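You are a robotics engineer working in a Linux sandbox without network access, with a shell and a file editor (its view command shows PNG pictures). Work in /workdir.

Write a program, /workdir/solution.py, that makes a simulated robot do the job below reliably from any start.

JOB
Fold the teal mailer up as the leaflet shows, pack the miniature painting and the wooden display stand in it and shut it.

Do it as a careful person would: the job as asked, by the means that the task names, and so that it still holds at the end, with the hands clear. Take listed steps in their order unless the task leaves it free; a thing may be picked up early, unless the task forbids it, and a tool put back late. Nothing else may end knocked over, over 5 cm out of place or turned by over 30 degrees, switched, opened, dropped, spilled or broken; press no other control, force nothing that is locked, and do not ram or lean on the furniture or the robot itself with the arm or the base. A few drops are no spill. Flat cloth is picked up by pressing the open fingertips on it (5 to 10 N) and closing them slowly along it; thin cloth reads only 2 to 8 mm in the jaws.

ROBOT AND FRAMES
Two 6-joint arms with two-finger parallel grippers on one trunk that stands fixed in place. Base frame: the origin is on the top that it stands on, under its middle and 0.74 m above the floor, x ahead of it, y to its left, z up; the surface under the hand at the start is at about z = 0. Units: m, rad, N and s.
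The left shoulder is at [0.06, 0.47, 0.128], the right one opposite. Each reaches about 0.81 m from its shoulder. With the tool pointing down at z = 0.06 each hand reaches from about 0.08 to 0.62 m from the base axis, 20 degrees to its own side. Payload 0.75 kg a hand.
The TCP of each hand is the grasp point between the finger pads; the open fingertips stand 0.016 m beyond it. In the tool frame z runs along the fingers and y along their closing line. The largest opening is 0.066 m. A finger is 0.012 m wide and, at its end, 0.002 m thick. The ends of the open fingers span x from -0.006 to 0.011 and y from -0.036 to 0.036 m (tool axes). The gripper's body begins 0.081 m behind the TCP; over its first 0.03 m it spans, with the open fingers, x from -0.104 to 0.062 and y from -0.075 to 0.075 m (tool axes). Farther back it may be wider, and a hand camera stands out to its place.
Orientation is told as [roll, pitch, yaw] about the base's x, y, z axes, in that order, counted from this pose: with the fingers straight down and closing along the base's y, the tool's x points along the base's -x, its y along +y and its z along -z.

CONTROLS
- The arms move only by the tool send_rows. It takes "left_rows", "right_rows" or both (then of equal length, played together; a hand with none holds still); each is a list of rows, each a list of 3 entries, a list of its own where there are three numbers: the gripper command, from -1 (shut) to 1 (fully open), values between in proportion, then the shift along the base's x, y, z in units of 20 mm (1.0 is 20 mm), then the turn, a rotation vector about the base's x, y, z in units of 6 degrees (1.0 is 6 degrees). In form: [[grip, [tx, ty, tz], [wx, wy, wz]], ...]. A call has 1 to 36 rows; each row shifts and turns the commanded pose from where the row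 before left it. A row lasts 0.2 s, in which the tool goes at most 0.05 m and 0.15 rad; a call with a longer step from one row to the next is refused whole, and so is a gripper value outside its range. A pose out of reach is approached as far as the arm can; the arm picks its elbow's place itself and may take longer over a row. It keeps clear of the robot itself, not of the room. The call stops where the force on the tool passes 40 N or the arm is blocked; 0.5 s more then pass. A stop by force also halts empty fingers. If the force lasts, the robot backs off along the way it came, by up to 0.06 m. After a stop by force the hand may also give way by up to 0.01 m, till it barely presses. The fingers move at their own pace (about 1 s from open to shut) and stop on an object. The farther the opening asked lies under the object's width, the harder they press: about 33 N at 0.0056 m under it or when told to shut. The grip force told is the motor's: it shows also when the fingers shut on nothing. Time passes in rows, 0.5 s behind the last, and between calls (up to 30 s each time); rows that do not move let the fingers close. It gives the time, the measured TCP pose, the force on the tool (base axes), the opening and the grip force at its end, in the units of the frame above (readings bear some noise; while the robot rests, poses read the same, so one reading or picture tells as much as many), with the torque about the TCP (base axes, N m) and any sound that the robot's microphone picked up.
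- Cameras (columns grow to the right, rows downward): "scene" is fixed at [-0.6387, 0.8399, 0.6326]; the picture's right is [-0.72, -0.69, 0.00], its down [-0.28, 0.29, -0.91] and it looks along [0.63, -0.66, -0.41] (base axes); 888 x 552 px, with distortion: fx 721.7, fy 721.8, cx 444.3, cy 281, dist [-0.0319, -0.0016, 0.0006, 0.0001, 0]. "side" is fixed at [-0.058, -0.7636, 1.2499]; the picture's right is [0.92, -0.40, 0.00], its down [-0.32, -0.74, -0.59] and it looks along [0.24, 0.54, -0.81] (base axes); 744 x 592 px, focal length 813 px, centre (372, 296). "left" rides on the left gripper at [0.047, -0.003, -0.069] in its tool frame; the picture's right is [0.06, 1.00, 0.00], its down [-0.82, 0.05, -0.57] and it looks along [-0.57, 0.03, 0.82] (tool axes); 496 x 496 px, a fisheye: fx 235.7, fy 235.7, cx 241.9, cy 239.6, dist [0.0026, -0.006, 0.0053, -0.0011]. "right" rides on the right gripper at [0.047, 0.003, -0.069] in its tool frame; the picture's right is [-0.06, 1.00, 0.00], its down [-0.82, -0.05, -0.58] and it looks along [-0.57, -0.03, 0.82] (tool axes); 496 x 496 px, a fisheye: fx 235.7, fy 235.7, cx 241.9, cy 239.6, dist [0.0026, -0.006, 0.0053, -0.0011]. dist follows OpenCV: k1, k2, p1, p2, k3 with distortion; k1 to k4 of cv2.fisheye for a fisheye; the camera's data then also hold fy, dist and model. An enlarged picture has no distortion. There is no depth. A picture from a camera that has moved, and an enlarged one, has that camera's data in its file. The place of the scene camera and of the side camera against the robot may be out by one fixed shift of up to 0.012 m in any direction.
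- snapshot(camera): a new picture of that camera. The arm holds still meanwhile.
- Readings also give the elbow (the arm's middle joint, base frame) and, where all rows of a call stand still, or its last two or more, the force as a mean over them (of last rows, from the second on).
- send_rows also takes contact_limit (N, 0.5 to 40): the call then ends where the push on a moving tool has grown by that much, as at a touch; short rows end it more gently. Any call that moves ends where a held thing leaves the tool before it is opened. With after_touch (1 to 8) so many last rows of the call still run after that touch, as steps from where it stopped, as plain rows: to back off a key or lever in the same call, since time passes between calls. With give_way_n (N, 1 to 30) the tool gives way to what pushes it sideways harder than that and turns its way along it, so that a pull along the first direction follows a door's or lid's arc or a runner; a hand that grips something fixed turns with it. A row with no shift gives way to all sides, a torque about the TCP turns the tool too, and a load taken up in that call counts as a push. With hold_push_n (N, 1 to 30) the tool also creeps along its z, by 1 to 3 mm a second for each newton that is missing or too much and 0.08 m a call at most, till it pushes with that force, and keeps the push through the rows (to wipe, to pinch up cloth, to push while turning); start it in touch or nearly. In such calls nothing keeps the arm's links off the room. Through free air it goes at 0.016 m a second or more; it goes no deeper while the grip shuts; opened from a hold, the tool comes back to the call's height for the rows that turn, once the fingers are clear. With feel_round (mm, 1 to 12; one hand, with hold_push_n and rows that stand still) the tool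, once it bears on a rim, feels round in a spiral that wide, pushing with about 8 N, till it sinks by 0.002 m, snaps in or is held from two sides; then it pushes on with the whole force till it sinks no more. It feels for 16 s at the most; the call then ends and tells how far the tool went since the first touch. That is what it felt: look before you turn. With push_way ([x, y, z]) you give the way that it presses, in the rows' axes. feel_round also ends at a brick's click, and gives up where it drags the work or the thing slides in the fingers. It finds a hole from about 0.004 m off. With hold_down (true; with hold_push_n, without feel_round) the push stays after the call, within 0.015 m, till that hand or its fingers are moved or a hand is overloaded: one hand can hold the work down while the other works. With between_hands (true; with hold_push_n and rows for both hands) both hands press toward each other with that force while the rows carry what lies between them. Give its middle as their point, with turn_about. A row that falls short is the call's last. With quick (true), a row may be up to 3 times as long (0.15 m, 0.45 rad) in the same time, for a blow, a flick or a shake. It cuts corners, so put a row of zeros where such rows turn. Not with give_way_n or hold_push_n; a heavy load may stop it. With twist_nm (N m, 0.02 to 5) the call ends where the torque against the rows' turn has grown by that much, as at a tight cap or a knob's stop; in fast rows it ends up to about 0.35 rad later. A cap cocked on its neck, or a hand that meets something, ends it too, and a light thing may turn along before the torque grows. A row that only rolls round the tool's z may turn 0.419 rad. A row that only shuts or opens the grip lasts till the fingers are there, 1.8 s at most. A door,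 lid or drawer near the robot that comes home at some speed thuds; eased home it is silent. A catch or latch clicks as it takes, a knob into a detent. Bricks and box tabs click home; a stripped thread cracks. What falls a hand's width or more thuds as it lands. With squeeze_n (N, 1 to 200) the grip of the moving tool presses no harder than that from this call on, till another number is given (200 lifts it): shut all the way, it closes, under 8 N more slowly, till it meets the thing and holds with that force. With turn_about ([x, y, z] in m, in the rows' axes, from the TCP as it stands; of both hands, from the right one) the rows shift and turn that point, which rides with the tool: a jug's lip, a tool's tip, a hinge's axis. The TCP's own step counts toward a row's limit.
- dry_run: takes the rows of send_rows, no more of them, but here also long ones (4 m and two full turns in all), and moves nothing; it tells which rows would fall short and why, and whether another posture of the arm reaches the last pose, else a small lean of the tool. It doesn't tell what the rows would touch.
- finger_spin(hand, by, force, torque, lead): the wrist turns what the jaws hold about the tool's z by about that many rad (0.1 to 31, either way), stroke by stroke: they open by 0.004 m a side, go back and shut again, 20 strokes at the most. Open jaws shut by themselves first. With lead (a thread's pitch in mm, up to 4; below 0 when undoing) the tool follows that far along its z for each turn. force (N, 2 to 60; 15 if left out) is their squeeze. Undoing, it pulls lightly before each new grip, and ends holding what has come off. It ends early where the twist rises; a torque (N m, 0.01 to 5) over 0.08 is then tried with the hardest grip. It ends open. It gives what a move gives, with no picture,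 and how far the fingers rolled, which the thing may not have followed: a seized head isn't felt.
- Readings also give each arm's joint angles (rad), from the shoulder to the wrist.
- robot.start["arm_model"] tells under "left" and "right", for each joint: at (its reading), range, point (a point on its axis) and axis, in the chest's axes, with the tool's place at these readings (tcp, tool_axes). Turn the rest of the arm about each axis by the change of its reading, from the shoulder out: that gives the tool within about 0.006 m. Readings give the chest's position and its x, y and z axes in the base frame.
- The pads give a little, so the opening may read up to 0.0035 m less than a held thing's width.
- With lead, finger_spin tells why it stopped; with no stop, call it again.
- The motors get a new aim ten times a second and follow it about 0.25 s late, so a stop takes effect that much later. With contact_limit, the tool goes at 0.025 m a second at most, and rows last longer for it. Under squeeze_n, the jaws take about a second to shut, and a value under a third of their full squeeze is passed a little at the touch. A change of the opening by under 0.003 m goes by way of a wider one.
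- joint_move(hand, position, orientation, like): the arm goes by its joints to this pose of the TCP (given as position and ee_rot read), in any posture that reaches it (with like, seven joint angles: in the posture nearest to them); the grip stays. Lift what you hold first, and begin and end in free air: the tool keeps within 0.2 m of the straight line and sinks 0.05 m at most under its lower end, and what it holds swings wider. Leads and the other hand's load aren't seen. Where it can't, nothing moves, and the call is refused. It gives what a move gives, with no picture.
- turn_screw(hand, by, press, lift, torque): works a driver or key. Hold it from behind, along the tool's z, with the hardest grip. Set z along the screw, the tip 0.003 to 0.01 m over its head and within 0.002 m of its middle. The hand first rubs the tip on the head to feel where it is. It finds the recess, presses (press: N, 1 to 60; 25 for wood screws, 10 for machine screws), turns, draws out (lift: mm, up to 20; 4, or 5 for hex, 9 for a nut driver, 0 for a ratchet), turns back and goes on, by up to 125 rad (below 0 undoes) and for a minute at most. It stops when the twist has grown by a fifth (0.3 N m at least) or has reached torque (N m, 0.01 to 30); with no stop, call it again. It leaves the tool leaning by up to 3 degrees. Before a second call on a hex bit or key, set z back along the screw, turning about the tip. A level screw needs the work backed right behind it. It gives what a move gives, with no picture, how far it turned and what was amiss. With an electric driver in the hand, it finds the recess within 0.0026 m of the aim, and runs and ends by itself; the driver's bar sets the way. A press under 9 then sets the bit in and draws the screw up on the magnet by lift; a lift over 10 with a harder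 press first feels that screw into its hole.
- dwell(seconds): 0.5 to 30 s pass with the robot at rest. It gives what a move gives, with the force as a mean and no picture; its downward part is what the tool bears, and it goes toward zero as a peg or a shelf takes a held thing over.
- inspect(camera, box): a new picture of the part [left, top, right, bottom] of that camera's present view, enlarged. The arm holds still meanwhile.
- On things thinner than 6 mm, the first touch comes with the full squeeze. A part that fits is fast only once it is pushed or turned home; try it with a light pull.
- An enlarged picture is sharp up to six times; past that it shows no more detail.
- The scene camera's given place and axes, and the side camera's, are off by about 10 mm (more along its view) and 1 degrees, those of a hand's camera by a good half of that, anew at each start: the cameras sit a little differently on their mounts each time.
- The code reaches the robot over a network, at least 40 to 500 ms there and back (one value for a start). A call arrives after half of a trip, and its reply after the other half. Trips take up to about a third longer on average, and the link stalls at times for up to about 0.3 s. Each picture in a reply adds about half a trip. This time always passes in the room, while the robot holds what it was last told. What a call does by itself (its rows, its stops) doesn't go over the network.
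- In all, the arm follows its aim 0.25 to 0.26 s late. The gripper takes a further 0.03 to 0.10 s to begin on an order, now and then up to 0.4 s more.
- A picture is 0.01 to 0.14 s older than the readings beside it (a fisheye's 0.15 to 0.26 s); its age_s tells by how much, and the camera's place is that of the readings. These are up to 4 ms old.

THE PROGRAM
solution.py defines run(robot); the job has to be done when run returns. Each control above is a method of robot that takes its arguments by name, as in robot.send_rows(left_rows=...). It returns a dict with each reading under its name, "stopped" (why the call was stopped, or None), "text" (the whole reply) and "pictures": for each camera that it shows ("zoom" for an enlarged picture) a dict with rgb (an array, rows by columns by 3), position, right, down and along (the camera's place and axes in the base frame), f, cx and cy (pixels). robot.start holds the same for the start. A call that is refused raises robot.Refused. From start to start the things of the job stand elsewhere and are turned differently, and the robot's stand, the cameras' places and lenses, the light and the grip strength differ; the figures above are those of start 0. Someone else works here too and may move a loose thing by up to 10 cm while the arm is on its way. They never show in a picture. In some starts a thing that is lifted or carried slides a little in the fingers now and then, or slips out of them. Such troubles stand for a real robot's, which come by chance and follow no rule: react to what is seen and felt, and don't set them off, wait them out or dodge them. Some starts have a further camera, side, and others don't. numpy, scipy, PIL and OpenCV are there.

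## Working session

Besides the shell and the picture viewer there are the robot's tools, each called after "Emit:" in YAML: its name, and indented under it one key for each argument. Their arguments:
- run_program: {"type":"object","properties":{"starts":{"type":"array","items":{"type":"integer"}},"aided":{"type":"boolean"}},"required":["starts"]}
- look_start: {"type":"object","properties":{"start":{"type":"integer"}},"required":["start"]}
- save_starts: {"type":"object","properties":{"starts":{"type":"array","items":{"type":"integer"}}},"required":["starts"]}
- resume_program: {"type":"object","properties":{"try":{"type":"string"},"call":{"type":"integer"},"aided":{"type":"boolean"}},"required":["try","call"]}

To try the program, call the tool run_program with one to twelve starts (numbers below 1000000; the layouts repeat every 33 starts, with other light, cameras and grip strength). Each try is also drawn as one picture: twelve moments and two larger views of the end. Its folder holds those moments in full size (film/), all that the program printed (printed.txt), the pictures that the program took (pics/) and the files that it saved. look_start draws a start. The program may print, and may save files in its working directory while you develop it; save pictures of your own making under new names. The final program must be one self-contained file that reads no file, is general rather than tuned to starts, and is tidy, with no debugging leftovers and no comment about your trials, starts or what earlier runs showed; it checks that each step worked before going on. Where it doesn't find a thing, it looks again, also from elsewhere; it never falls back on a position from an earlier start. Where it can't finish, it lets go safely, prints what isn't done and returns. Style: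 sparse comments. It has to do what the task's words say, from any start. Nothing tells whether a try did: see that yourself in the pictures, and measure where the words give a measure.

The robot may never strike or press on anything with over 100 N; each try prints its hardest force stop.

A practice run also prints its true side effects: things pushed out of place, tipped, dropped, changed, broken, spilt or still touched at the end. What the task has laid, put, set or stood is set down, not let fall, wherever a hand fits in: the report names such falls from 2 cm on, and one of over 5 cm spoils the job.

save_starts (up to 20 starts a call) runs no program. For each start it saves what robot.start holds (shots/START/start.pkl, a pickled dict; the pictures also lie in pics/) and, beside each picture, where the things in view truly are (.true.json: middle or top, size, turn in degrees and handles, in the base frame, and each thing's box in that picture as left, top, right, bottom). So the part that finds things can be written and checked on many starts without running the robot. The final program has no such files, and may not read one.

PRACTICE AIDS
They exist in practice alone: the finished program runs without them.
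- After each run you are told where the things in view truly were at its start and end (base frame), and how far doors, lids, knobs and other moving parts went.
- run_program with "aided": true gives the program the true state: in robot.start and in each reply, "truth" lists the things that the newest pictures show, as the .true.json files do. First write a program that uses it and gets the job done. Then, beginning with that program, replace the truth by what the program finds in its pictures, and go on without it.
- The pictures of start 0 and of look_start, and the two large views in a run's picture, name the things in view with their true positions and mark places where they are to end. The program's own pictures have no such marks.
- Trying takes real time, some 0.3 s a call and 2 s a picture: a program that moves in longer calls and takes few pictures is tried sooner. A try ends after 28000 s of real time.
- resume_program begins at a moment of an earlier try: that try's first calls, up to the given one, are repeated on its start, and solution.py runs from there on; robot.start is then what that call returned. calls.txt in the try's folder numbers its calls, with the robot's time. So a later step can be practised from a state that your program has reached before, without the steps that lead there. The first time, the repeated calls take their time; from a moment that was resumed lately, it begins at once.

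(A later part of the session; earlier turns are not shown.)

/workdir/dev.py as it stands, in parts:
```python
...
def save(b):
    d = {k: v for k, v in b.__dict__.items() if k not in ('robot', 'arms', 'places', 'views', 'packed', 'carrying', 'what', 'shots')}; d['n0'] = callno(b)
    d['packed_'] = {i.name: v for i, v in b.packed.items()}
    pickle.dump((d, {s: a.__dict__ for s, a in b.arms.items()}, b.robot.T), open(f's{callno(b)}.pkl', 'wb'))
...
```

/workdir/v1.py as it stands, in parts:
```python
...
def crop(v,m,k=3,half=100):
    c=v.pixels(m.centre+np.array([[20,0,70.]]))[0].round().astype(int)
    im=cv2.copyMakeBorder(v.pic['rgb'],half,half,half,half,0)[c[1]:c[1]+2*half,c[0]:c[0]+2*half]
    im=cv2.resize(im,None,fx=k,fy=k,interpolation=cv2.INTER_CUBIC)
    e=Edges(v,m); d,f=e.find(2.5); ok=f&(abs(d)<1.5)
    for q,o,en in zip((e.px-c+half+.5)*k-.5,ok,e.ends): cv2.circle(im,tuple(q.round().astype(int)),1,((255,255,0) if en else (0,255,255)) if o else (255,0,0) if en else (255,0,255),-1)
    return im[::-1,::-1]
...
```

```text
truly, parts that move: teal mailer right back ear turns from 90 (shut) to 0 (open) degrees: 0 at the start, 0 to 139.3 on the way, 89.6 at the end; teal mailer right outer wall turns from 90 (shut) to 0 (open) degrees: 0 at the start, 0 to 90.4 on the way, 89.6 at the end; teal mailer right wall top turns from 90 (shut) to 0 (open) degrees: 0 at the start, 0 to 98.9 on the way, 91.1 at the end; teal mailer back wall turns from 90 (shut) to 0 (open) degrees: -0 at the start, -0.1 to 131.5 on the way, 90.1 at the end; teal mailer left lid wing turns from 90 (shut) to 0 (open) degrees: 0 at the start, 0 to 158.9 on the way, 90.4 at the end; teal mailer right inner wall turns from 90 (shut) to 0 (open) degrees: 0 at the start, 0 to 110.2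 on the way, 88.2 at the end; teal mailer right lid wing turns from 90 (shut) to 0 (open) degrees: 0 at the start, 0 to 154.7 on the way, 90.1 at the end; teal mailer lid turns from 90 (shut) to 0 (open) degrees: -0 at the start, -1 to 90.8 on the way, 90.8 at the end
The mailer is folded up, packed and shut.

start 1051: the program ran to its end; ended at 881 s after 454 calls; force stops 0; side effects: none; picture: runs/096_start1051/film.png
truly, at the start (base frame, m): teal mailer middle [0.207, 0.072, 0.002], turned -102.0 degrees; miniature painting middle [0.377, 0.336, 0.008], turned -109.0 degrees; teal mailer inside top [0.211, 0.071, 0.003], turned -102.0 degrees; wooden display stand middle [0.089, -0.282, 0.008], turned -140.0 degrees; teal mailer right lid wing middle [0.374, -0.086, 0.002], turned to 0.0 degrees (shut 90.0, open 0.0); teal mailer lid middle [0.397, 0.033, 0.002], turned to -0.0 degrees (shut 90.0, open 0.0); teal mailer right back ear middle [0.274, -0.08, 0.002], turned to 0.0 degrees (shut 90.0, open 0.0); teal mailer back wall middle [0.303, 0.052, 0.002], turned to -0.0 degrees (shut 90.0, open 0.0); teal mailer tuck flap middle [0.488, 0.014, 0.002], turned to -0.0 degrees (shut 90.0, open 0.0); teal mailer left back ear middle [0.329, 0.184, 0.002], turned to 0.0 degrees (shut 90.0, open 0.0); teal mailer left outer wall middle [0.235, 0.209, 0.002], turned to 0.0 degrees (shut 90.0, open 0.0); teal mailer left wall top middle [0.242, 0.243, 0.002], turned to 0.0 degrees (shut 90.0, open 0.0); teal mailer right outer wall middle [0.178, -0.065, 0.002], turned to 0.0 degrees (shut 90.0, open 0.0); teal mailer left inner wall middle [0.249, 0.277, 0.002], turned to 0.0 degrees (shut 90.0, open 0.0); orange colour block middle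 [0.338, -0.24, 0.008], turned -7.0 degrees; teal mailer right wall top middle [0.171, -0.099, 0.002], turned to 0.0 degrees (shut 90.0, open 0.0)
truly, at the end (base frame, m): teal mailer middle [0.252, 0.045, 0.002], turned -93.0 degrees; miniature painting middle [0.254, 0.081, 0.011], turned -2.0 degrees; teal mailer inside top [0.256, 0.045, 0.003], turned -93.0 degrees; wooden display stand middle [0.252, 0.011, 0.011], turned -3.0 degrees; teal mailer left wall top middle [0.257, 0.151, 0.064], turned to 95.0 degrees (shut 90.0, open 0.0); teal mailer left front ear middle [0.219, 0.152, 0.033], turned to 89.6 degrees (shut 90.0, open 0.0); teal mailer left lid wing middle [0.256, 0.143, 0.039], turned to 89.3 degrees (shut 90.0, open 0.0); teal mailer left outer wall middle [0.257, 0.154, 0.033], turned to 89.6 degrees (shut 90.0, open 0.0); teal mailer left inner wall middle [0.257, 0.147, 0.033], turned to 84.4 degrees (shut 90.0, open 0.0); teal mailer left back ear middle [0.293, 0.149, 0.031], turned to 89.6 degrees (shut 90.0, open 0.0); teal mailer right wall top middle [0.247, -0.06, 0.064], turned to 93.8 degrees (shut 90.0, open 0.0); teal mailer lid middle [0.252, 0.045, 0.062], turned to 90.8 degrees (shut 90.0, open 0.0); orange colour block middle [0.338, -0.24, 0.008], turned -7.0 degrees; teal mailer right front ear middle [0.209, -0.058, 0.033], turned to 89.6 degrees (shut 90.0, open 0.0); teal mailer front wall middle [0.184, 0.049, 0.033], turned to 87.2 degrees (shut 90.0, open 0.0); teal mailer tuck flap middle [0.188, 0.048, 0.032], turned to 88.8 degrees (shut 90.0, open 0.0)
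truly, parts that move: teal mailer right lid wing turns from 90 (shut) to 0 (open) degrees: 0 at the start, -0.5 to 155.2 on the way, 89.9 at the end; teal mailer lid turns from 90 (shut) to 0 (open) degrees: -0 at the start, -2.5 to 90.8 on the way, 90.8 at the end; teal mailer right back ear turns from 90 (shut) to 0 (open) degrees: 0 at the start, 0 to 141 on the way, 89.6 at the end; teal mailer back wall turns from 90 (shut) to 0 (open) degrees: -0 at the start, -0.1 to 91.2 on the way, 91.1 at the end; teal mailer tuck flap turns from 90 (shut) to 0 (open) degrees: -0 at the start, -0 to 118.3 on the way, 88.8 at the end; teal mailer left back ear turns from 90 (shut) to 0 (open) degrees: 0 at the start, 0 to 140.9 on the way, 89.6 at the end; teal mailer left outer wall turns from 90 (shut) to 0 (open) degrees: 0 at the start, 0 to 90.4 on the way, 89.6 at the end; teal mailer left wall top turns from 90 (shut) to 0 (open) degrees: 0 at the start, 0 to 98.7 on the way, 95 at the end
The mailer is folded up, packed and shut.
```

View /workdir/runs/096_start1043/film.png

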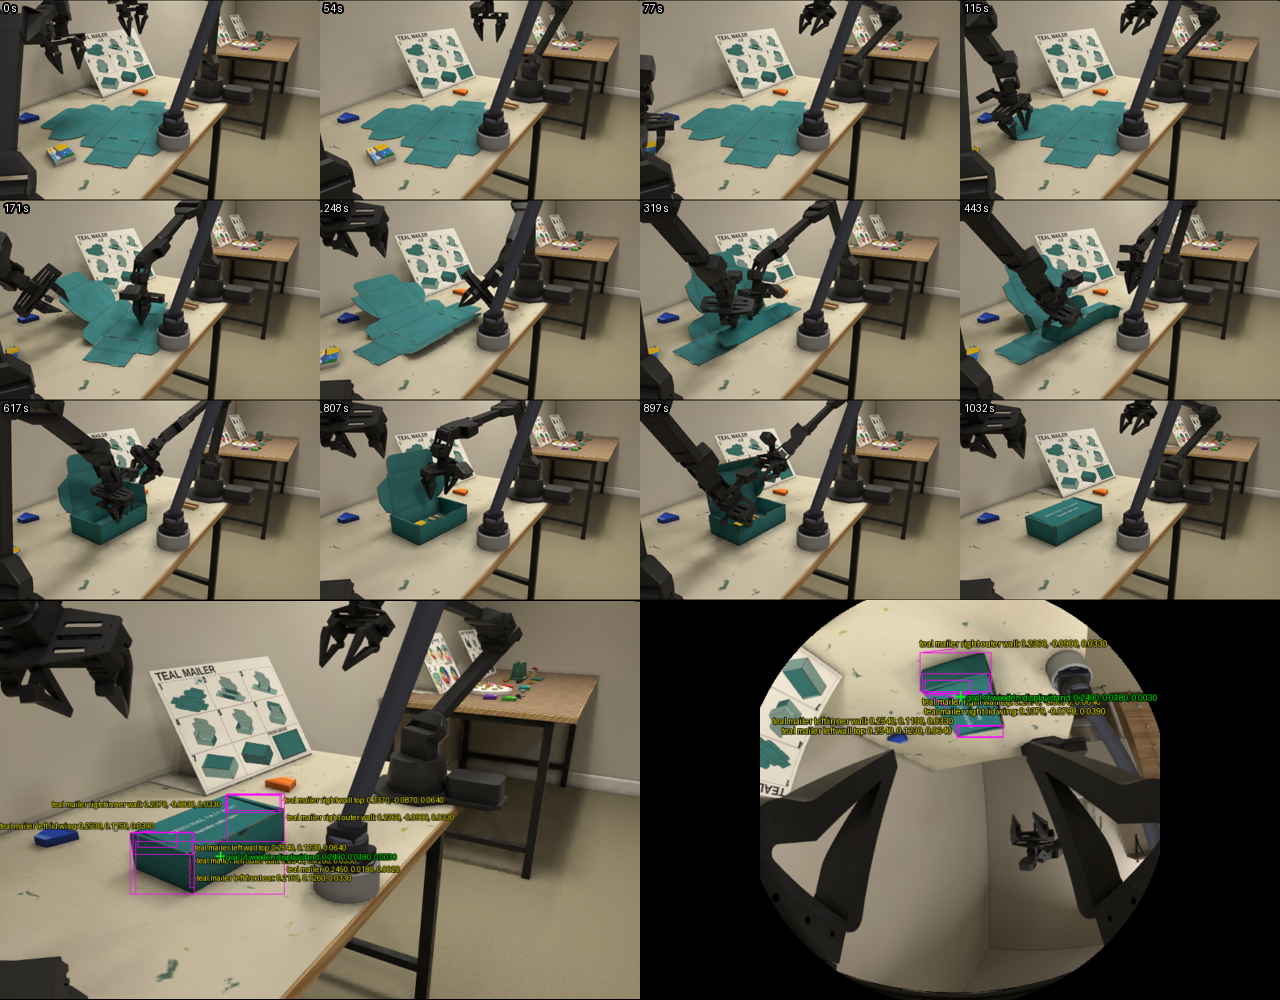

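```bash
cd /workdir; ls runs/096_start1043 runs/096_start1043/film; ls runs/096_start1043/pics | tail -5; grep -v 'send_rows$\|snapshot$\|dwell$\|dry_run$' runs/096_start1048/calls.txt | head; for d in runs/096_*; do echo $d $(cat $d/printed.txt | tr '\n' '|'); done
```

```text
runs/096_start1043:
calls.txt
film
film.png
pics
printed.txt
solution.py

runs/096_start1043/film:
00_0s.png
01_54s.png
02_77s.png
03_115s.png
04_171s.png
05_248s.png
06_319s.png
07_443s.png
08_617s.png
09_807s.png
10_897s.png
11_1032s.png
514_right.png
534_left.json
534_left.png
535_right.json
535_right.png
runs/096_start1040 The mailer is folded up, packed and shut.|
runs/096_start1041 The mailer is folded up, packed and shut.|
runs/096_start1042 The mailer is folded up, packed and shut.|
runs/096_start1043 Backing off: the lid is caught.|The mailer is folded up, packed and shut.|
runs/096_start1044 The mailer is folded up, packed and shut.|
runs/096_start1045 Backing off: the fingers missed the display stand.|The mailer is folded up, packed and shut.|
runs/096_start1046 The mailer is folded up, packed and shut.|
runs/096_start1047 The mailer is folded up, packed and shut.|
runs/096_start1048 Backing off: a hand was stopped on its way.|The mailer is folded up, packed and shut.|
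runs/096_start1049 The mailer is folded up, packed and shut.|
runs/096_start1050 The mailer is folded up, packed and shut.|
runs/096_start1051 The mailer is folded up, packed and shut.|
```

```bash
cd /workdir && cat > ends.py <<'E'
import sys,glob
from PIL import Image, ImageDraw
ds=sorted(glob.glob(f'runs/{sys.argv[1]}_*'))
W,H=420,300
S=Image.new('RGB',(4*W,((len(ds)+3)//4)*H))
for i,d in enumerate(ds):
    im=Image.open(sorted(glob.glob(d+'/film/*.png'))[-1]).convert('RGB')
    w,h=im.size
    im=im.crop((0,int(h*.2),int(w*.66),int(h*.95))).resize((W,H))
    ImageDraw.Draw(im).text((4,4),d[-4:],fill='yellow')
    S.paste(im,(i%4*W,i//4*H))
S.save(f'ends_{sys.argv[1]}.png')
E
python3 ends.py 096
```

```text
(no output)
```

View /workdir/ends_096.png

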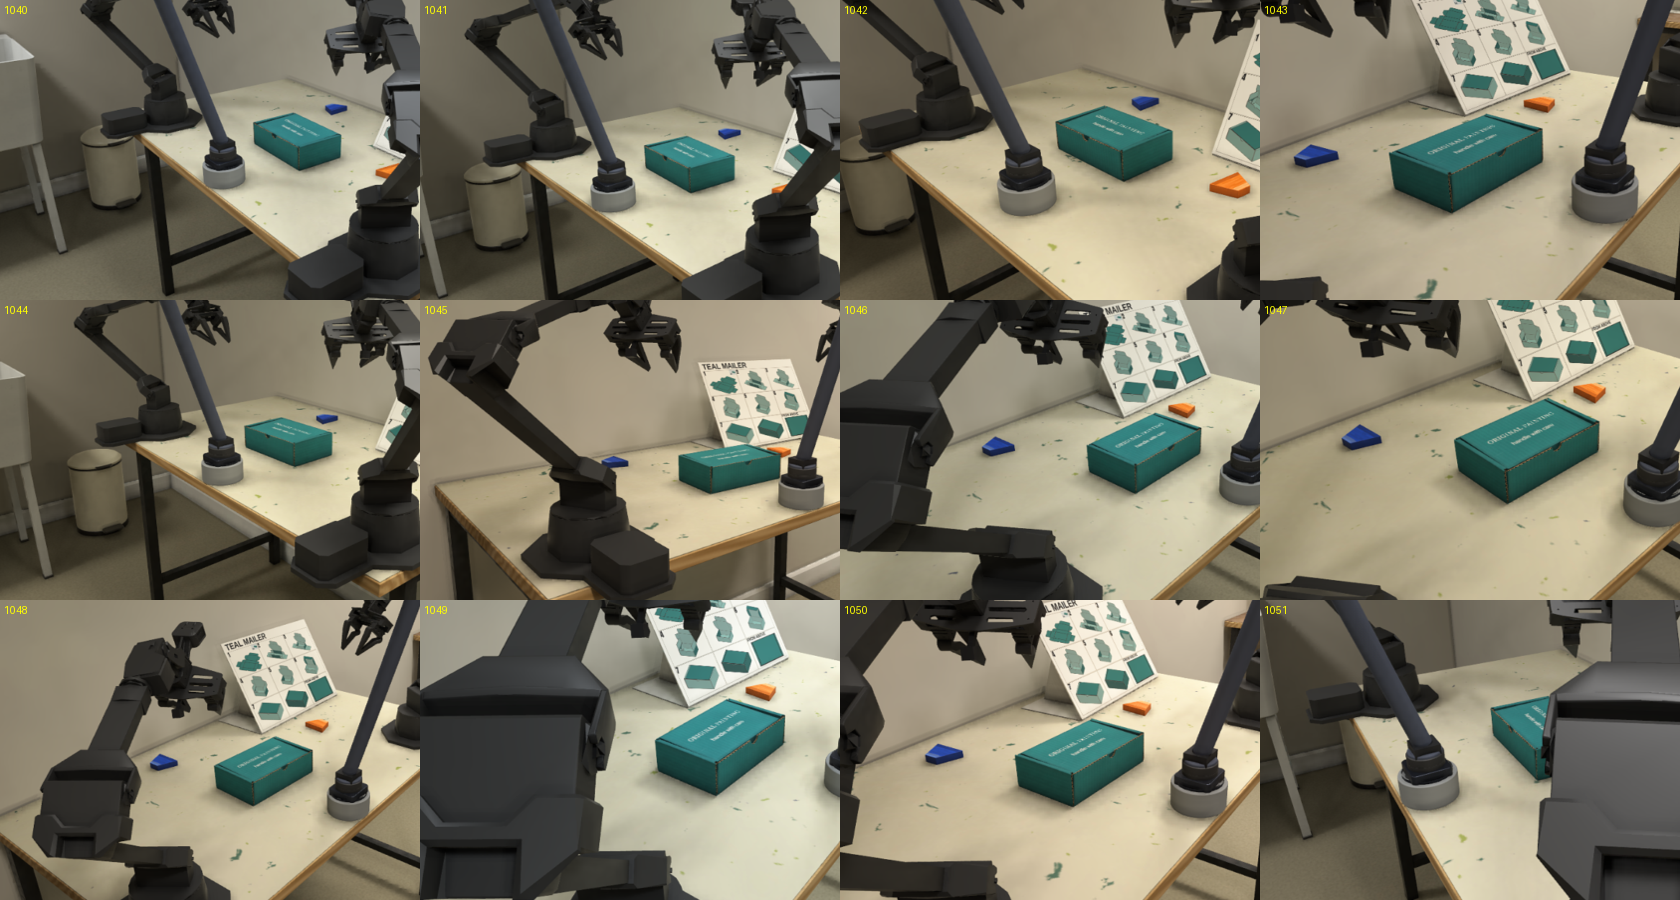

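Emit:
run_program:
  starts: [1052,1053,1054,1055,1056,1057,1058,1059,1060,1061,1062]

```text
start 1052: the program ran to its end; ended at 978 s after 468 calls; force stops 0; side effects: none; picture: runs/097_start1052/film.png
truly, at the start (base frame, m): teal mailer middle [0.205, -0.072, 0.002], turned -80.0 degrees; miniature painting middle [0.282, 0.33, 0.008], turned -61.0 degrees; teal mailer inside top [0.209, -0.071, 0.003], turned -80.0 degrees; wooden display stand middle [0.242, -0.379, 0.008], turned 79.0 degrees; teal mailer left lid wing middle [0.377, 0.081, 0.002], turned to 0.0 degrees (shut 90.0, open 0.0); teal mailer left back ear middle [0.277, 0.078, 0.002], turned to 0.0 degrees (shut 90.0, open 0.0); teal mailer lid middle [0.397, -0.038, 0.002], turned to -0.0 degrees (shut 90.0, open 0.0); teal mailer back wall middle [0.302, -0.055, 0.002], turned to -0.0 degrees (shut 90.0, open 0.0); teal mailer tuck flap middle [0.488, -0.022, 0.002], turned to -0.0 degrees (shut 90.0, open 0.0); teal mailer left outer wall middle [0.181, 0.066, 0.002], turned to 0.0 degrees (shut 90.0, open 0.0); teal mailer left wall top middle [0.175, 0.101, 0.002], turned to 0.0 degrees (shut 90.0, open 0.0); teal mailer right lid wing middle [0.419, -0.156, 0.002], turned to 0.0 degrees (shut 90.0, open 0.0); teal mailer left inner wall middle [0.169, 0.134, 0.002], turned to 0.0 degrees (shut 90.0, open 0.0); blue colour block middle [0.538, 0.12, 0.008], turned -177.0 degrees; teal mailer right back ear middle [0.324, -0.188, 0.002], turned to 0.0 degrees (shut 90.0, open 0.0); teal mailer right outer wall middle [0.23, -0.21, 0.002], turned to 0.0 degrees (shut 90.0, open 0.0)
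truly, at the end (base frame, m): teal mailer middle [0.245, 0.009, 0.002], turned -95.0 degrees; miniature painting middle [0.248, 0.044, 0.011], turned -5.0 degrees; teal mailer inside top [0.249, 0.008, 0.003], turned -95.0 degrees; wooden display stand middle [0.242, -0.027, 0.011], turned -5.0 degrees; teal mailer right wall top middle [0.235, -0.096, 0.064], turned to 94.2 degrees (shut 90.0, open 0.0); teal mailer left wall top middle [0.255, 0.113, 0.064], turned to 94.9 degrees (shut 90.0, open 0.0); teal mailer left front ear middle [0.217, 0.117, 0.033], turned to 89.6 degrees (shut 90.0, open 0.0); teal mailer right front ear middle [0.197, -0.093, 0.033], turned to 89.6 degrees (shut 90.0, open 0.0); teal mailer right outer wall middle [0.235, -0.099, 0.033], turned to 89.6 degrees (shut 90.0, open 0.0); teal mailer left outer wall middle [0.255, 0.117, 0.033], turned to 89.6 degrees (shut 90.0, open 0.0); teal mailer right lid wing middle [0.238, -0.089, 0.039], turned to 89.0 degrees (shut 90.0, open 0.0); teal mailer left lid wing middle [0.257, 0.106, 0.039], turned to 88.4 degrees (shut 90.0, open 0.0); teal mailer right inner wall middle [0.235, -0.092, 0.033], turned to 85.1 degrees (shut 90.0, open 0.0); teal mailer left inner wall middle [0.255, 0.11, 0.033], turned to 85.0 degrees (shut 90.0, open 0.0); teal mailer left back ear middle [0.292, 0.11, 0.033], turned to 89.6 degrees (shut 90.0, open 0.0); orange colour block middle [0.338, -0.34, 0.008], turned -7.0 degrees
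truly, parts that move: teal mailer left lid wing turns from 90 (shut) to 0 (open) degrees: 0 at the start, 0 to 158.1 on the way, 88.4 at the end; teal mailer left back ear turns from 90 (shut) to 0 (open) degrees: 0 at the start, 0 to 140.2 on the way, 89.6 at the end; teal mailer lid turns from 90 (shut) to 0 (open) degrees: -0 at the start, -3.1 to 93.6 on the way, 93.6 at the end; teal mailer back wall turns from 90 (shut) to 0 (open) degrees: -0 at the start, -0.1 to 127.6 on the way, 87.6 at the end; teal mailer tuck flap turns from 90 (shut) to 0 (open) degrees: -0 at the start, -0 to 110.7 on the way, 85.7 at the end; teal mailer left outer wall turns from 90 (shut) to 0 (open) degrees: 0 at the start, 0 to 90.4 on the way, 89.6 at the end; teal mailer left wall top turns from 90 (shut) to 0 (open) degrees: 0 at the start, 0 to 98.3 on the way, 94.9 at the end; teal mailer right lid wing turns from 90 (shut) to 0 (open) degrees: 0 at the start, 0 to 155.5 on the way, 89 at the end
The mailer is folded up, packed and shut.

start 1053: the program ran to its end; ended at 949 s after 487 calls; force stops 0; side effects: none; picture: runs/097_start1053/film.png
truly, at the start (base frame, m): teal mailer middle [0.175, 0.012, 0.002], turned -79.0 degrees; miniature painting middle [0.373, 0.26, 0.008], turned -33.0 degrees; teal mailer inside top [0.178, 0.012, 0.003], turned -79.0 degrees; wooden display stand middle [0.218, -0.396, 0.008], turned 164.0 degrees; orange colour block middle [0.338, -0.29, 0.008], turned -7.0 degrees; leaflet middle [0.512, -0.348, 0.133], turned -94.0 degrees; teal mailer right back ear middle [0.296, -0.101, 0.002], turned to 0.0 degrees (shut 90.0, open 0.0); teal mailer left lid wing middle [0.343, 0.168, 0.002], turned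 to 0.0 degrees (shut 90.0, open 0.0); teal mailer right lid wing middle [0.39, -0.068, 0.002], turned to 0.0 degrees (shut 90.0, open 0.0); teal mailer lid middle [0.365, 0.05, 0.002], turned to -0.0 degrees (shut 90.0, open 0.0); teal mailer right inner wall middle [0.216, -0.193, 0.002], turned to 0.0 degrees (shut 90.0, open 0.0); teal mailer left back ear middle [0.243, 0.163, 0.002], turned to 0.0 degrees (shut 90.0, open 0.0); teal mailer back wall middle [0.271, 0.031, 0.002], turned to -0.0 degrees (shut 90.0, open 0.0); teal mailer right wall top middle [0.209, -0.16, 0.002], turned to 0.0 degrees (shut 90.0, open 0.0); teal mailer right outer wall middle [0.202, -0.126, 0.002], turned to 0.0 degrees (shut 90.0, open 0.0); teal mailer tuck flap middle [0.456, 0.068, 0.002], turned to -0.0 degrees (shut 90.0, open 0.0)
truly, at the end (base frame, m): teal mailer middle [0.258, 0.017, 0.002], turned -92.0 degrees; miniature painting middle [0.261, 0.054, 0.011], turned -1.0 degrees; teal mailer inside top [0.262, 0.017, 0.003], turned -92.0 degrees; wooden display stand middle [0.26, -0.016, 0.011], turned -1.0 degrees; teal mailer left wall top middle [0.261, 0.123, 0.064], turned to 94.9 degrees (shut 90.0, open 0.0); teal mailer right wall top middle [0.256, -0.088, 0.064], turned to 92.3 degrees (shut 90.0, open 0.0); teal mailer left front ear middle [0.224, 0.124, 0.033], turned to 89.6 degrees (shut 90.0, open 0.0); teal mailer left outer wall middle [0.262, 0.126, 0.033], turned to 89.6 degrees (shut 90.0, open 0.0); teal mailer left lid wing middle [0.261, 0.115, 0.039], turned to 89.1 degrees (shut 90.0, open 0.0); teal mailer left inner wall middle [0.261, 0.119, 0.033], turned to 85.0 degrees (shut 90.0, open 0.0); teal mailer right front ear middle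 [0.218, -0.087, 0.033], turned to 89.6 degrees (shut 90.0, open 0.0); teal mailer right outer wall middle [0.255, -0.091, 0.033], turned to 89.6 degrees (shut 90.0, open 0.0); teal mailer right lid wing middle [0.255, -0.08, 0.039], turned to 89.0 degrees (shut 90.0, open 0.0); teal mailer right inner wall middle [0.256, -0.084, 0.033], turned to 87.0 degrees (shut 90.0, open 0.0); teal mailer left back ear middle [0.297, 0.122, 0.031], turned to 89.6 degrees (shut 90.0, open 0.0); orange colour block middle [0.338, -0.29, 0.008], turned -7.0 degrees
truly, parts that move: teal mailer right back ear turns from 90 (shut) to 0 (open) degrees: 0 at the start, 0 to 142.3 on the way, 89.6 at the end; teal mailer left lid wing turns from 90 (shut) to 0 (open) degrees: 0 at the start, 0 to 151.6 on the way, 89.1 at the end; teal mailer right lid wing turns from 90 (shut) to 0 (open) degrees: 0 at the start, -0.1 to 150.7 on the way, 89 at the end; teal mailer lid turns from 90 (shut) to 0 (open) degrees: -0 at the start, -2.6 to 90.9 on the way, 90.8 at the end; teal mailer right inner wall turns from 90 (shut) to 0 (open) degrees: 0 at the start, 0 to 109.7 on the way, 87 at the end; teal mailer left back ear turns from 90 (shut) to 0 (open) degrees: 0 at the start, 0 to 140.1 on the way, 89.6 at the end; teal mailer back wall turns from 90 (shut) to 0 (open) degrees: -0 at the start, -0.1 to 111.5 on the way, 91.1 at the end; teal mailer right wall top turns from 90 (shut) to 0 (open) degrees: 0 at the start, -0.1 to 98.7 on the way, 92.3 at the end
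The mailer is folded up, packed and shut.

start 1054: the program ran to its end; ended at 860 s after 445 calls; force stops 0; side effects: none; picture: runs/097_start1054/film.png
truly, at the start (base frame, m): teal mailer middle [0.217, 0.02, 0.002], turned -73.0 degrees; miniature painting middle [0.307, 0.279, 0.008], turned 56.0 degrees; teal mailer inside top [0.221, 0.021, 0.003], turned -73.0 degrees; wooden display stand middle [0.085, -0.268, 0.008], turned 16.0 degrees; teal mailer right back ear middle [0.348, -0.082, 0.002], turned to 0.0 degrees (shut 90.0, open 0.0); teal mailer right outer wall middle [0.257, -0.114, 0.002], turned to 0.0 degrees (shut 90.0, open 0.0); teal mailer right wall top middle [0.267, -0.147, 0.002], turned to 0.0 degrees (shut 90.0, open 0.0); teal mailer right inner wall middle [0.276, -0.18, 0.002], turned to 0.0 degrees (shut 90.0, open 0.0); teal mailer right lid wing middle [0.439, -0.04, 0.002], turned to 0.0 degrees (shut 90.0, open 0.0); orange colour block middle [0.338, -0.24, 0.008], turned -7.0 degrees; teal mailer back wall middle [0.311, 0.048, 0.002], turned to -0.0 degrees (shut 90.0, open 0.0); teal mailer lid middle [0.403, 0.076, 0.002], turned to -0.0 degrees (shut 90.0, open 0.0); teal mailer right front ear middle [0.162, -0.137, 0.002], turned to -0.0 degrees (shut 90.0, open 0.0); teal mailer left back ear middle [0.271, 0.177, 0.002], turned to 0.0 degrees (shut 90.0, open 0.0); leaflet middle [0.517, -0.294, 0.133], turned -91.0 degrees; teal mailer left lid wing middle [0.37, 0.192, 0.002], turned to 0.0 degrees (shut 90.0, open 0.0)
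truly, at the end (base frame, m): teal mailer middle [0.25, 0.022, 0.002], turned -92.0 degrees; miniature painting middle [0.252, 0.054, 0.011], turned 178.0 degrees; teal mailer inside top [0.254, 0.022, 0.003], turned -92.0 degrees; wooden display stand middle [0.252, -0.015, 0.011], turned -2.0 degrees; teal mailer left wall top middle [0.254, 0.127, 0.064], turned to 94.9 degrees (shut 90.0, open 0.0); teal mailer left front ear middle [0.215, 0.128, 0.033], turned to 89.6 degrees (shut 90.0, open 0.0); teal mailer right wall top middle [0.247, -0.083, 0.065], turned to 90.3 degrees (shut 90.0, open 0.0); teal mailer left outer wall middle [0.254, 0.131, 0.033], turned to 89.6 degrees (shut 90.0, open 0.0); teal mailer left lid wing middle [0.258, 0.119, 0.039], turned to 89.2 degrees (shut 90.0, open 0.0); teal mailer left inner wall middle [0.253, 0.124, 0.033], turned to 85.0 degrees (shut 90.0, open 0.0); teal mailer right front ear middle [0.209, -0.082, 0.033], turned to 89.6 degrees (shut 90.0, open 0.0); teal mailer left back ear middle [0.292, 0.126, 0.034], turned to 89.6 degrees (shut 90.0, open 0.0); teal mailer right outer wall middle [0.247, -0.086, 0.033], turned to 89.5 degrees (shut 90.0, open 0.0); teal mailer right lid wing middle [0.252, -0.075, 0.039], turned to 89.1 degrees (shut 90.0, open 0.0); teal mailer right inner wall middle [0.247, -0.079, 0.033], turned to 89.0 degrees (shut 90.0, open 0.0); teal mailer right back ear middle [0.286, -0.084, 0.034], turned to 89.5 degrees (shut 90.0, open 0.0)
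truly, parts that move: teal mailer right back ear turns from 90 (shut) to 0 (open) degrees: 0 at the start, 0 to 140.6 on the way, 89.5 at the end; teal mailer right outer wall turns from 90 (shut) to 0 (open) degrees: 0 at the start, 0 to 90.4 on the way, 89.5 at the end; teal mailer right wall top turns from 90 (shut) to 0 (open) degrees: 0 at the start, -0.1 to 98.8 on the way, 90.3 at the end; teal mailer right inner wall turns from 90 (shut) to 0 (open) degrees: 0 at the start, 0 to 109.1 on the way, 89 at the end; teal mailer right lid wing turns from 90 (shut) to 0 (open) degrees: 0 at the start, -1.4 to 154 on the way, 89.1 at the end; teal mailer back wall turns from 90 (shut) to 0 (open) degrees: -0 at the start, -0.1 to 130.3 on the way, 86 at the end; teal mailer lid turns from 90 (shut) to 0 (open) degrees: -0 at the start, -3.1 to 95.7 on the way, 95.6 at the end; teal mailer right front ear turns from 90 (shut) to 0 (open) degrees: -0 at the start, -42.9 to 138.6 on the way, 89.6 at the end
The mailer is folded up, packed and shut.

start 1055: the program ran to its end; ended at 998 s after 460 calls; force stops 0; side effects: none; picture: runs/097_start1055/film.png
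truly, at the start (base frame, m): teal mailer middle [0.195, 0.059, 0.002], turned -104.0 degrees; miniature painting middle [0.226, 0.378, 0.008], turned -124.0 degrees; teal mailer inside top [0.199, 0.058, 0.003], turned -104.0 degrees; wooden display stand middle [0.111, -0.26, 0.008], turned -75.0 degrees; teal mailer back wall middle [0.291, 0.036, 0.002], turned to -0.0 degrees (shut 90.0, open 0.0); teal mailer right back ear middle [0.258, -0.094, 0.002], turned to 0.0 degrees (shut 90.0, open 0.0); teal mailer lid middle [0.385, 0.014, 0.002], turned to -0.0 degrees (shut 90.0, open 0.0); teal mailer right lid wing middle [0.358, -0.104, 0.002], turned to 0.0 degrees (shut 90.0, open 0.0); teal mailer right outer wall middle [0.163, -0.077, 0.002], turned to 0.0 degrees (shut 90.0, open 0.0); teal mailer right wall top middle [0.154, -0.111, 0.002], turned to 0.0 degrees (shut 90.0, open 0.0); teal mailer left back ear middle [0.321, 0.168, 0.002], turned to 0.0 degrees (shut 90.0, open 0.0); teal mailer left inner wall middle [0.245, 0.263, 0.002], turned to 0.0 degrees (shut 90.0, open 0.0); teal mailer left lid wing middle [0.414, 0.131, 0.002], turned to 0.0 degrees (shut 90.0, open 0.0); teal mailer tuck flap middle [0.475, -0.008, 0.002], turned to -0.0 degrees (shut 90.0, open 0.0); teal mailer left wall top middle [0.237, 0.229, 0.002], turned to 0.0 degrees (shut 90.0, open 0.0); teal mailer right inner wall middle [0.146, -0.144, 0.002], turned to 0.0 degrees (shut 90.0, open 0.0)
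truly, at the end (base frame, m): teal mailer middle [0.249, 0.054, 0.002], turned -102.0 degrees; miniature painting middle [0.261, 0.088, 0.011], turned -12.0 degrees; teal mailer inside top [0.253, 0.053, 0.003], turned -102.0 degrees; wooden display stand middle [0.245, 0.018, 0.011], turned 168.0 degrees; teal mailer left wall top middle [0.271, 0.156, 0.064], turned to 94.9 degrees (shut 90.0, open 0.0); teal mailer left front ear middle [0.234, 0.164, 0.033], turned to 89.6 degrees (shut 90.0, open 0.0); teal mailer left lid wing middle [0.27, 0.149, 0.039], turned to 89.0 degrees (shut 90.0, open 0.0); teal mailer left outer wall middle [0.272, 0.16, 0.033], turned to 89.6 degrees (shut 90.0, open 0.0); teal mailer left inner wall middle [0.27, 0.153, 0.033], turned to 84.4 degrees (shut 90.0, open 0.0); teal mailer left back ear middle [0.307, 0.149, 0.032], turned to 89.6 degrees (shut 90.0, open 0.0); teal mailer lid middle [0.251, 0.053, 0.062], turned to 91.9 degrees (shut 90.0, open 0.0); teal mailer front wall middle [0.183, 0.068, 0.033], turned to 87.7 degrees (shut 90.0, open 0.0); teal mailer right wall top middle [0.227, -0.049, 0.064], turned to 94.3 degrees (shut 90.0, open 0.0); teal mailer tuck flap middle [0.187, 0.067, 0.032], turned to 87.6 degrees (shut 90.0, open 0.0); orange colour block middle [0.338, -0.24, 0.008], turned -7.0 degrees; teal mailer right outer wall middle [0.226, -0.053, 0.033], turned to 89.6 degrees (shut 90.0, open 0.0)
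truly, parts that move: teal mailer back wall turns from 90 (shut) to 0 (open) degrees: -0 at the start, -0.1 to 90.7 on the way, 90.2 at the end; teal mailer right back ear turns from 90 (shut) to 0 (open) degrees: 0 at the start, 0 to 140.1 on the way, 89.6 at the end; teal mailer lid turns from 90 (shut) to 0 (open) degrees: -0 at the start, -1.9 to 92 on the way, 91.9 at the end; teal mailer right lid wing turns from 90 (shut) to 0 (open) degrees: 0 at the start, -1.2 to 154.2 on the way, 89 at the end; teal mailer right outer wall turns from 90 (shut) to 0 (open) degrees: 0 at the start, 0 to 90.4 on the way, 89.6 at the end; teal mailer right wall top turns from 90 (shut) to 0 (open) degrees: 0 at the start, 0 to 99.6 on the way, 94.3 at the end; teal mailer left back ear turns from 90 (shut) to 0 (open) degrees: 0 at the start, 0 to 137.8 on the way, 89.6 at the end; teal mailer left inner wall turns from 90 (shut) to 0 (open) degrees: 0 at the start, -0.1 to 109.9 on the way, 84.4 at the end
The mailer is folded up, packed and shut.

start 1056: the program ran to its end; ended at 819 s after 435 calls; force stops 0; side effects: none; picture: runs/097_start1056/film.png
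truly, at the start (base frame, m): teal mailer middle [0.192, 0.08, 0.002], turned -88.0 degrees; miniature painting middle [0.564, 0.304, 0.008], turned 17.0 degrees; teal mailer inside top [0.196, 0.08, 0.003], turned -88.0 degrees; wooden display stand middle [0.053, -0.289, 0.008], turned -129.0 degrees; teal mailer right lid wing middle [0.391, -0.035, 0.002], turned to 0.0 degrees (shut 90.0, open 0.0); teal mailer right back ear middle [0.292, -0.052, 0.002], turned to 0.0 degrees (shut 90.0, open 0.0); teal mailer lid middle [0.386, 0.085, 0.002], turned to -0.0 degrees (shut 90.0, open 0.0); teal mailer back wall middle [0.29, 0.082, 0.002], turned to -0.0 degrees (shut 90.0, open 0.0); teal mailer right outer wall middle [0.196, -0.06, 0.002], turned to 0.0 degrees (shut 90.0, open 0.0); teal mailer left back ear middle [0.285, 0.217, 0.002], turned to 0.0 degrees (shut 90.0, open 0.0); teal mailer right wall top middle [0.196, -0.095, 0.002], turned to 0.0 degrees (shut 90.0, open 0.0); teal mailer right inner wall middle [0.197, -0.129, 0.002], turned to 0.0 degrees (shut 90.0, open 0.0); teal mailer tuck flap middle [0.479, 0.088, 0.002], turned to -0.0 degrees (shut 90.0, open 0.0); teal mailer left lid wing middle [0.384, 0.206, 0.002], turned to 0.0 degrees (shut 90.0, open 0.0); orange colour block middle [0.338, -0.24, 0.008], turned -7.0 degrees; teal mailer left outer wall middle [0.188, 0.22, 0.002], turned to 0.0 degrees (shut 90.0, open 0.0)
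truly, at the end (base frame, m): teal mailer middle [0.248, 0.022, 0.002], turned -90.0 degrees; miniature painting middle [0.248, 0.056, 0.011], turned 0.0 degrees; teal mailer inside top [0.252, 0.022, 0.003], turned -90.0 degrees; wooden display stand middle [0.248, -0.016, 0.011], turned 0.0 degrees; teal mailer left wall top middle [0.248, 0.127, 0.064], turned to 94.8 degrees (shut 90.0, open 0.0); teal mailer left front ear middle [0.21, 0.127, 0.033], turned to 89.6 degrees (shut 90.0, open 0.0); teal mailer right wall top middle [0.248, -0.084, 0.064], turned to 92.5 degrees (shut 90.0, open 0.0); teal mailer left outer wall middle [0.248, 0.13, 0.033], turned to 89.6 degrees (shut 90.0, open 0.0); teal mailer left lid wing middle [0.25, 0.119, 0.039], turned to 89.5 degrees (shut 90.0, open 0.0); teal mailer left inner wall middle [0.248, 0.123, 0.033], turned to 85.1 degrees (shut 90.0, open 0.0); teal mailer right front ear middle [0.21, -0.083, 0.033], turned to 89.6 degrees (shut 90.0, open 0.0); teal mailer left back ear middle [0.285, 0.127, 0.032], turned to 89.6 degrees (shut 90.0, open 0.0); teal mailer right outer wall middle [0.248, -0.087, 0.033], turned to 89.6 degrees (shut 90.0, open 0.0); teal mailer right lid wing middle [0.25, -0.076, 0.039], turned to 89.2 degrees (shut 90.0, open 0.0); teal mailer right inner wall middle [0.248, -0.08, 0.033], turned to 86.8 degrees (shut 90.0, open 0.0); orange colour block middle [0.338, -0.24, 0.008], turned -7.0 degrees
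truly, parts that move: teal mailer right lid wing turns from 90 (shut) to 0 (open) degrees: 0 at the start, 0 to 153.5 on the way, 89.2 at the end; teal mailer right back ear turns from 90 (shut) to 0 (open) degrees: 0 at the start, 0 to 139.7 on the way, 89.6 at the end; teal mailer lid turns from 90 (shut) to 0 (open) degrees: -0 at the start, -1.6 to 93.2 on the way, 93.2 at the end; teal mailer back wall turns from 90 (shut) to 0 (open) degrees: -0 at the start, -0.1 to 91 on the way, 88.8 at the end; teal mailer right outer wall turns from 90 (shut) to 0 (open) degrees: 0 at the start, 0 to 90.4 on the way, 89.6 at the end; teal mailer left back ear turns from 90 (shut) to 0 (open) degrees: 0 at the start, 0 to 139.1 on the way, 89.6 at the end; teal mailer right wall top turns from 90 (shut) to 0 (open) degrees: 0 at the start, 0 to 99.3 on the way, 92.5 at the end; teal mailer right inner wall turns from 90 (shut) to 0 (open) degrees: 0 at the start, 0 to 108.7 on the way, 86.8 at the end
The mailer is folded up, packed and shut.

start 1057: the program ran to its end; ended at 865 s after 462 calls; force stops 0; side effects: none; picture: runs/097_start1057/film.png
truly, at the start (base frame, m): teal mailer middle [0.196, 0.064, 0.002], turned -57.0 degrees; miniature painting middle [0.272, 0.398, 0.008], turned 22.0 degrees; teal mailer inside top [0.2, 0.067, 0.003], turned -57.0 degrees; wooden display stand middle [0.106, -0.195, 0.008], turned 46.0 degrees; leaflet middle [0.543, -0.283, 0.133], turned -91.0 degrees; teal mailer left lid wing middle [0.294, 0.273, 0.002], turned to 0.0 degrees (shut 90.0, open 0.0); orange colour block middle [0.338, -0.24, 0.008], turned -7.0 degrees; teal mailer tuck flap middle [0.437, 0.222, 0.002], turned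 to -0.0 degrees (shut 90.0, open 0.0); teal mailer lid middle [0.359, 0.171, 0.002], turned to -0.0 degrees (shut 90.0, open 0.0); blue colour block middle [0.538, 0.22, 0.008], turned -177.0 degrees; teal mailer left back ear middle [0.204, 0.23, 0.002], turned to 0.0 degrees (shut 90.0, open 0.0); teal mailer back wall middle [0.279, 0.118, 0.002], turned to -0.0 degrees (shut 90.0, open 0.0); teal mailer right lid wing middle [0.427, 0.071, 0.002], turned to 0.0 degrees (shut 90.0, open 0.0); teal mailer right inner wall middle [0.311, -0.111, 0.002], turned to 0.0 degrees (shut 90.0, open 0.0); teal mailer left outer wall middle [0.12, 0.182, 0.002], turned to 0.0 degrees (shut 90.0, open 0.0); teal mailer left wall top middle [0.101, 0.211, 0.002], turned to 0.0 degrees (shut 90.0, open 0.0)
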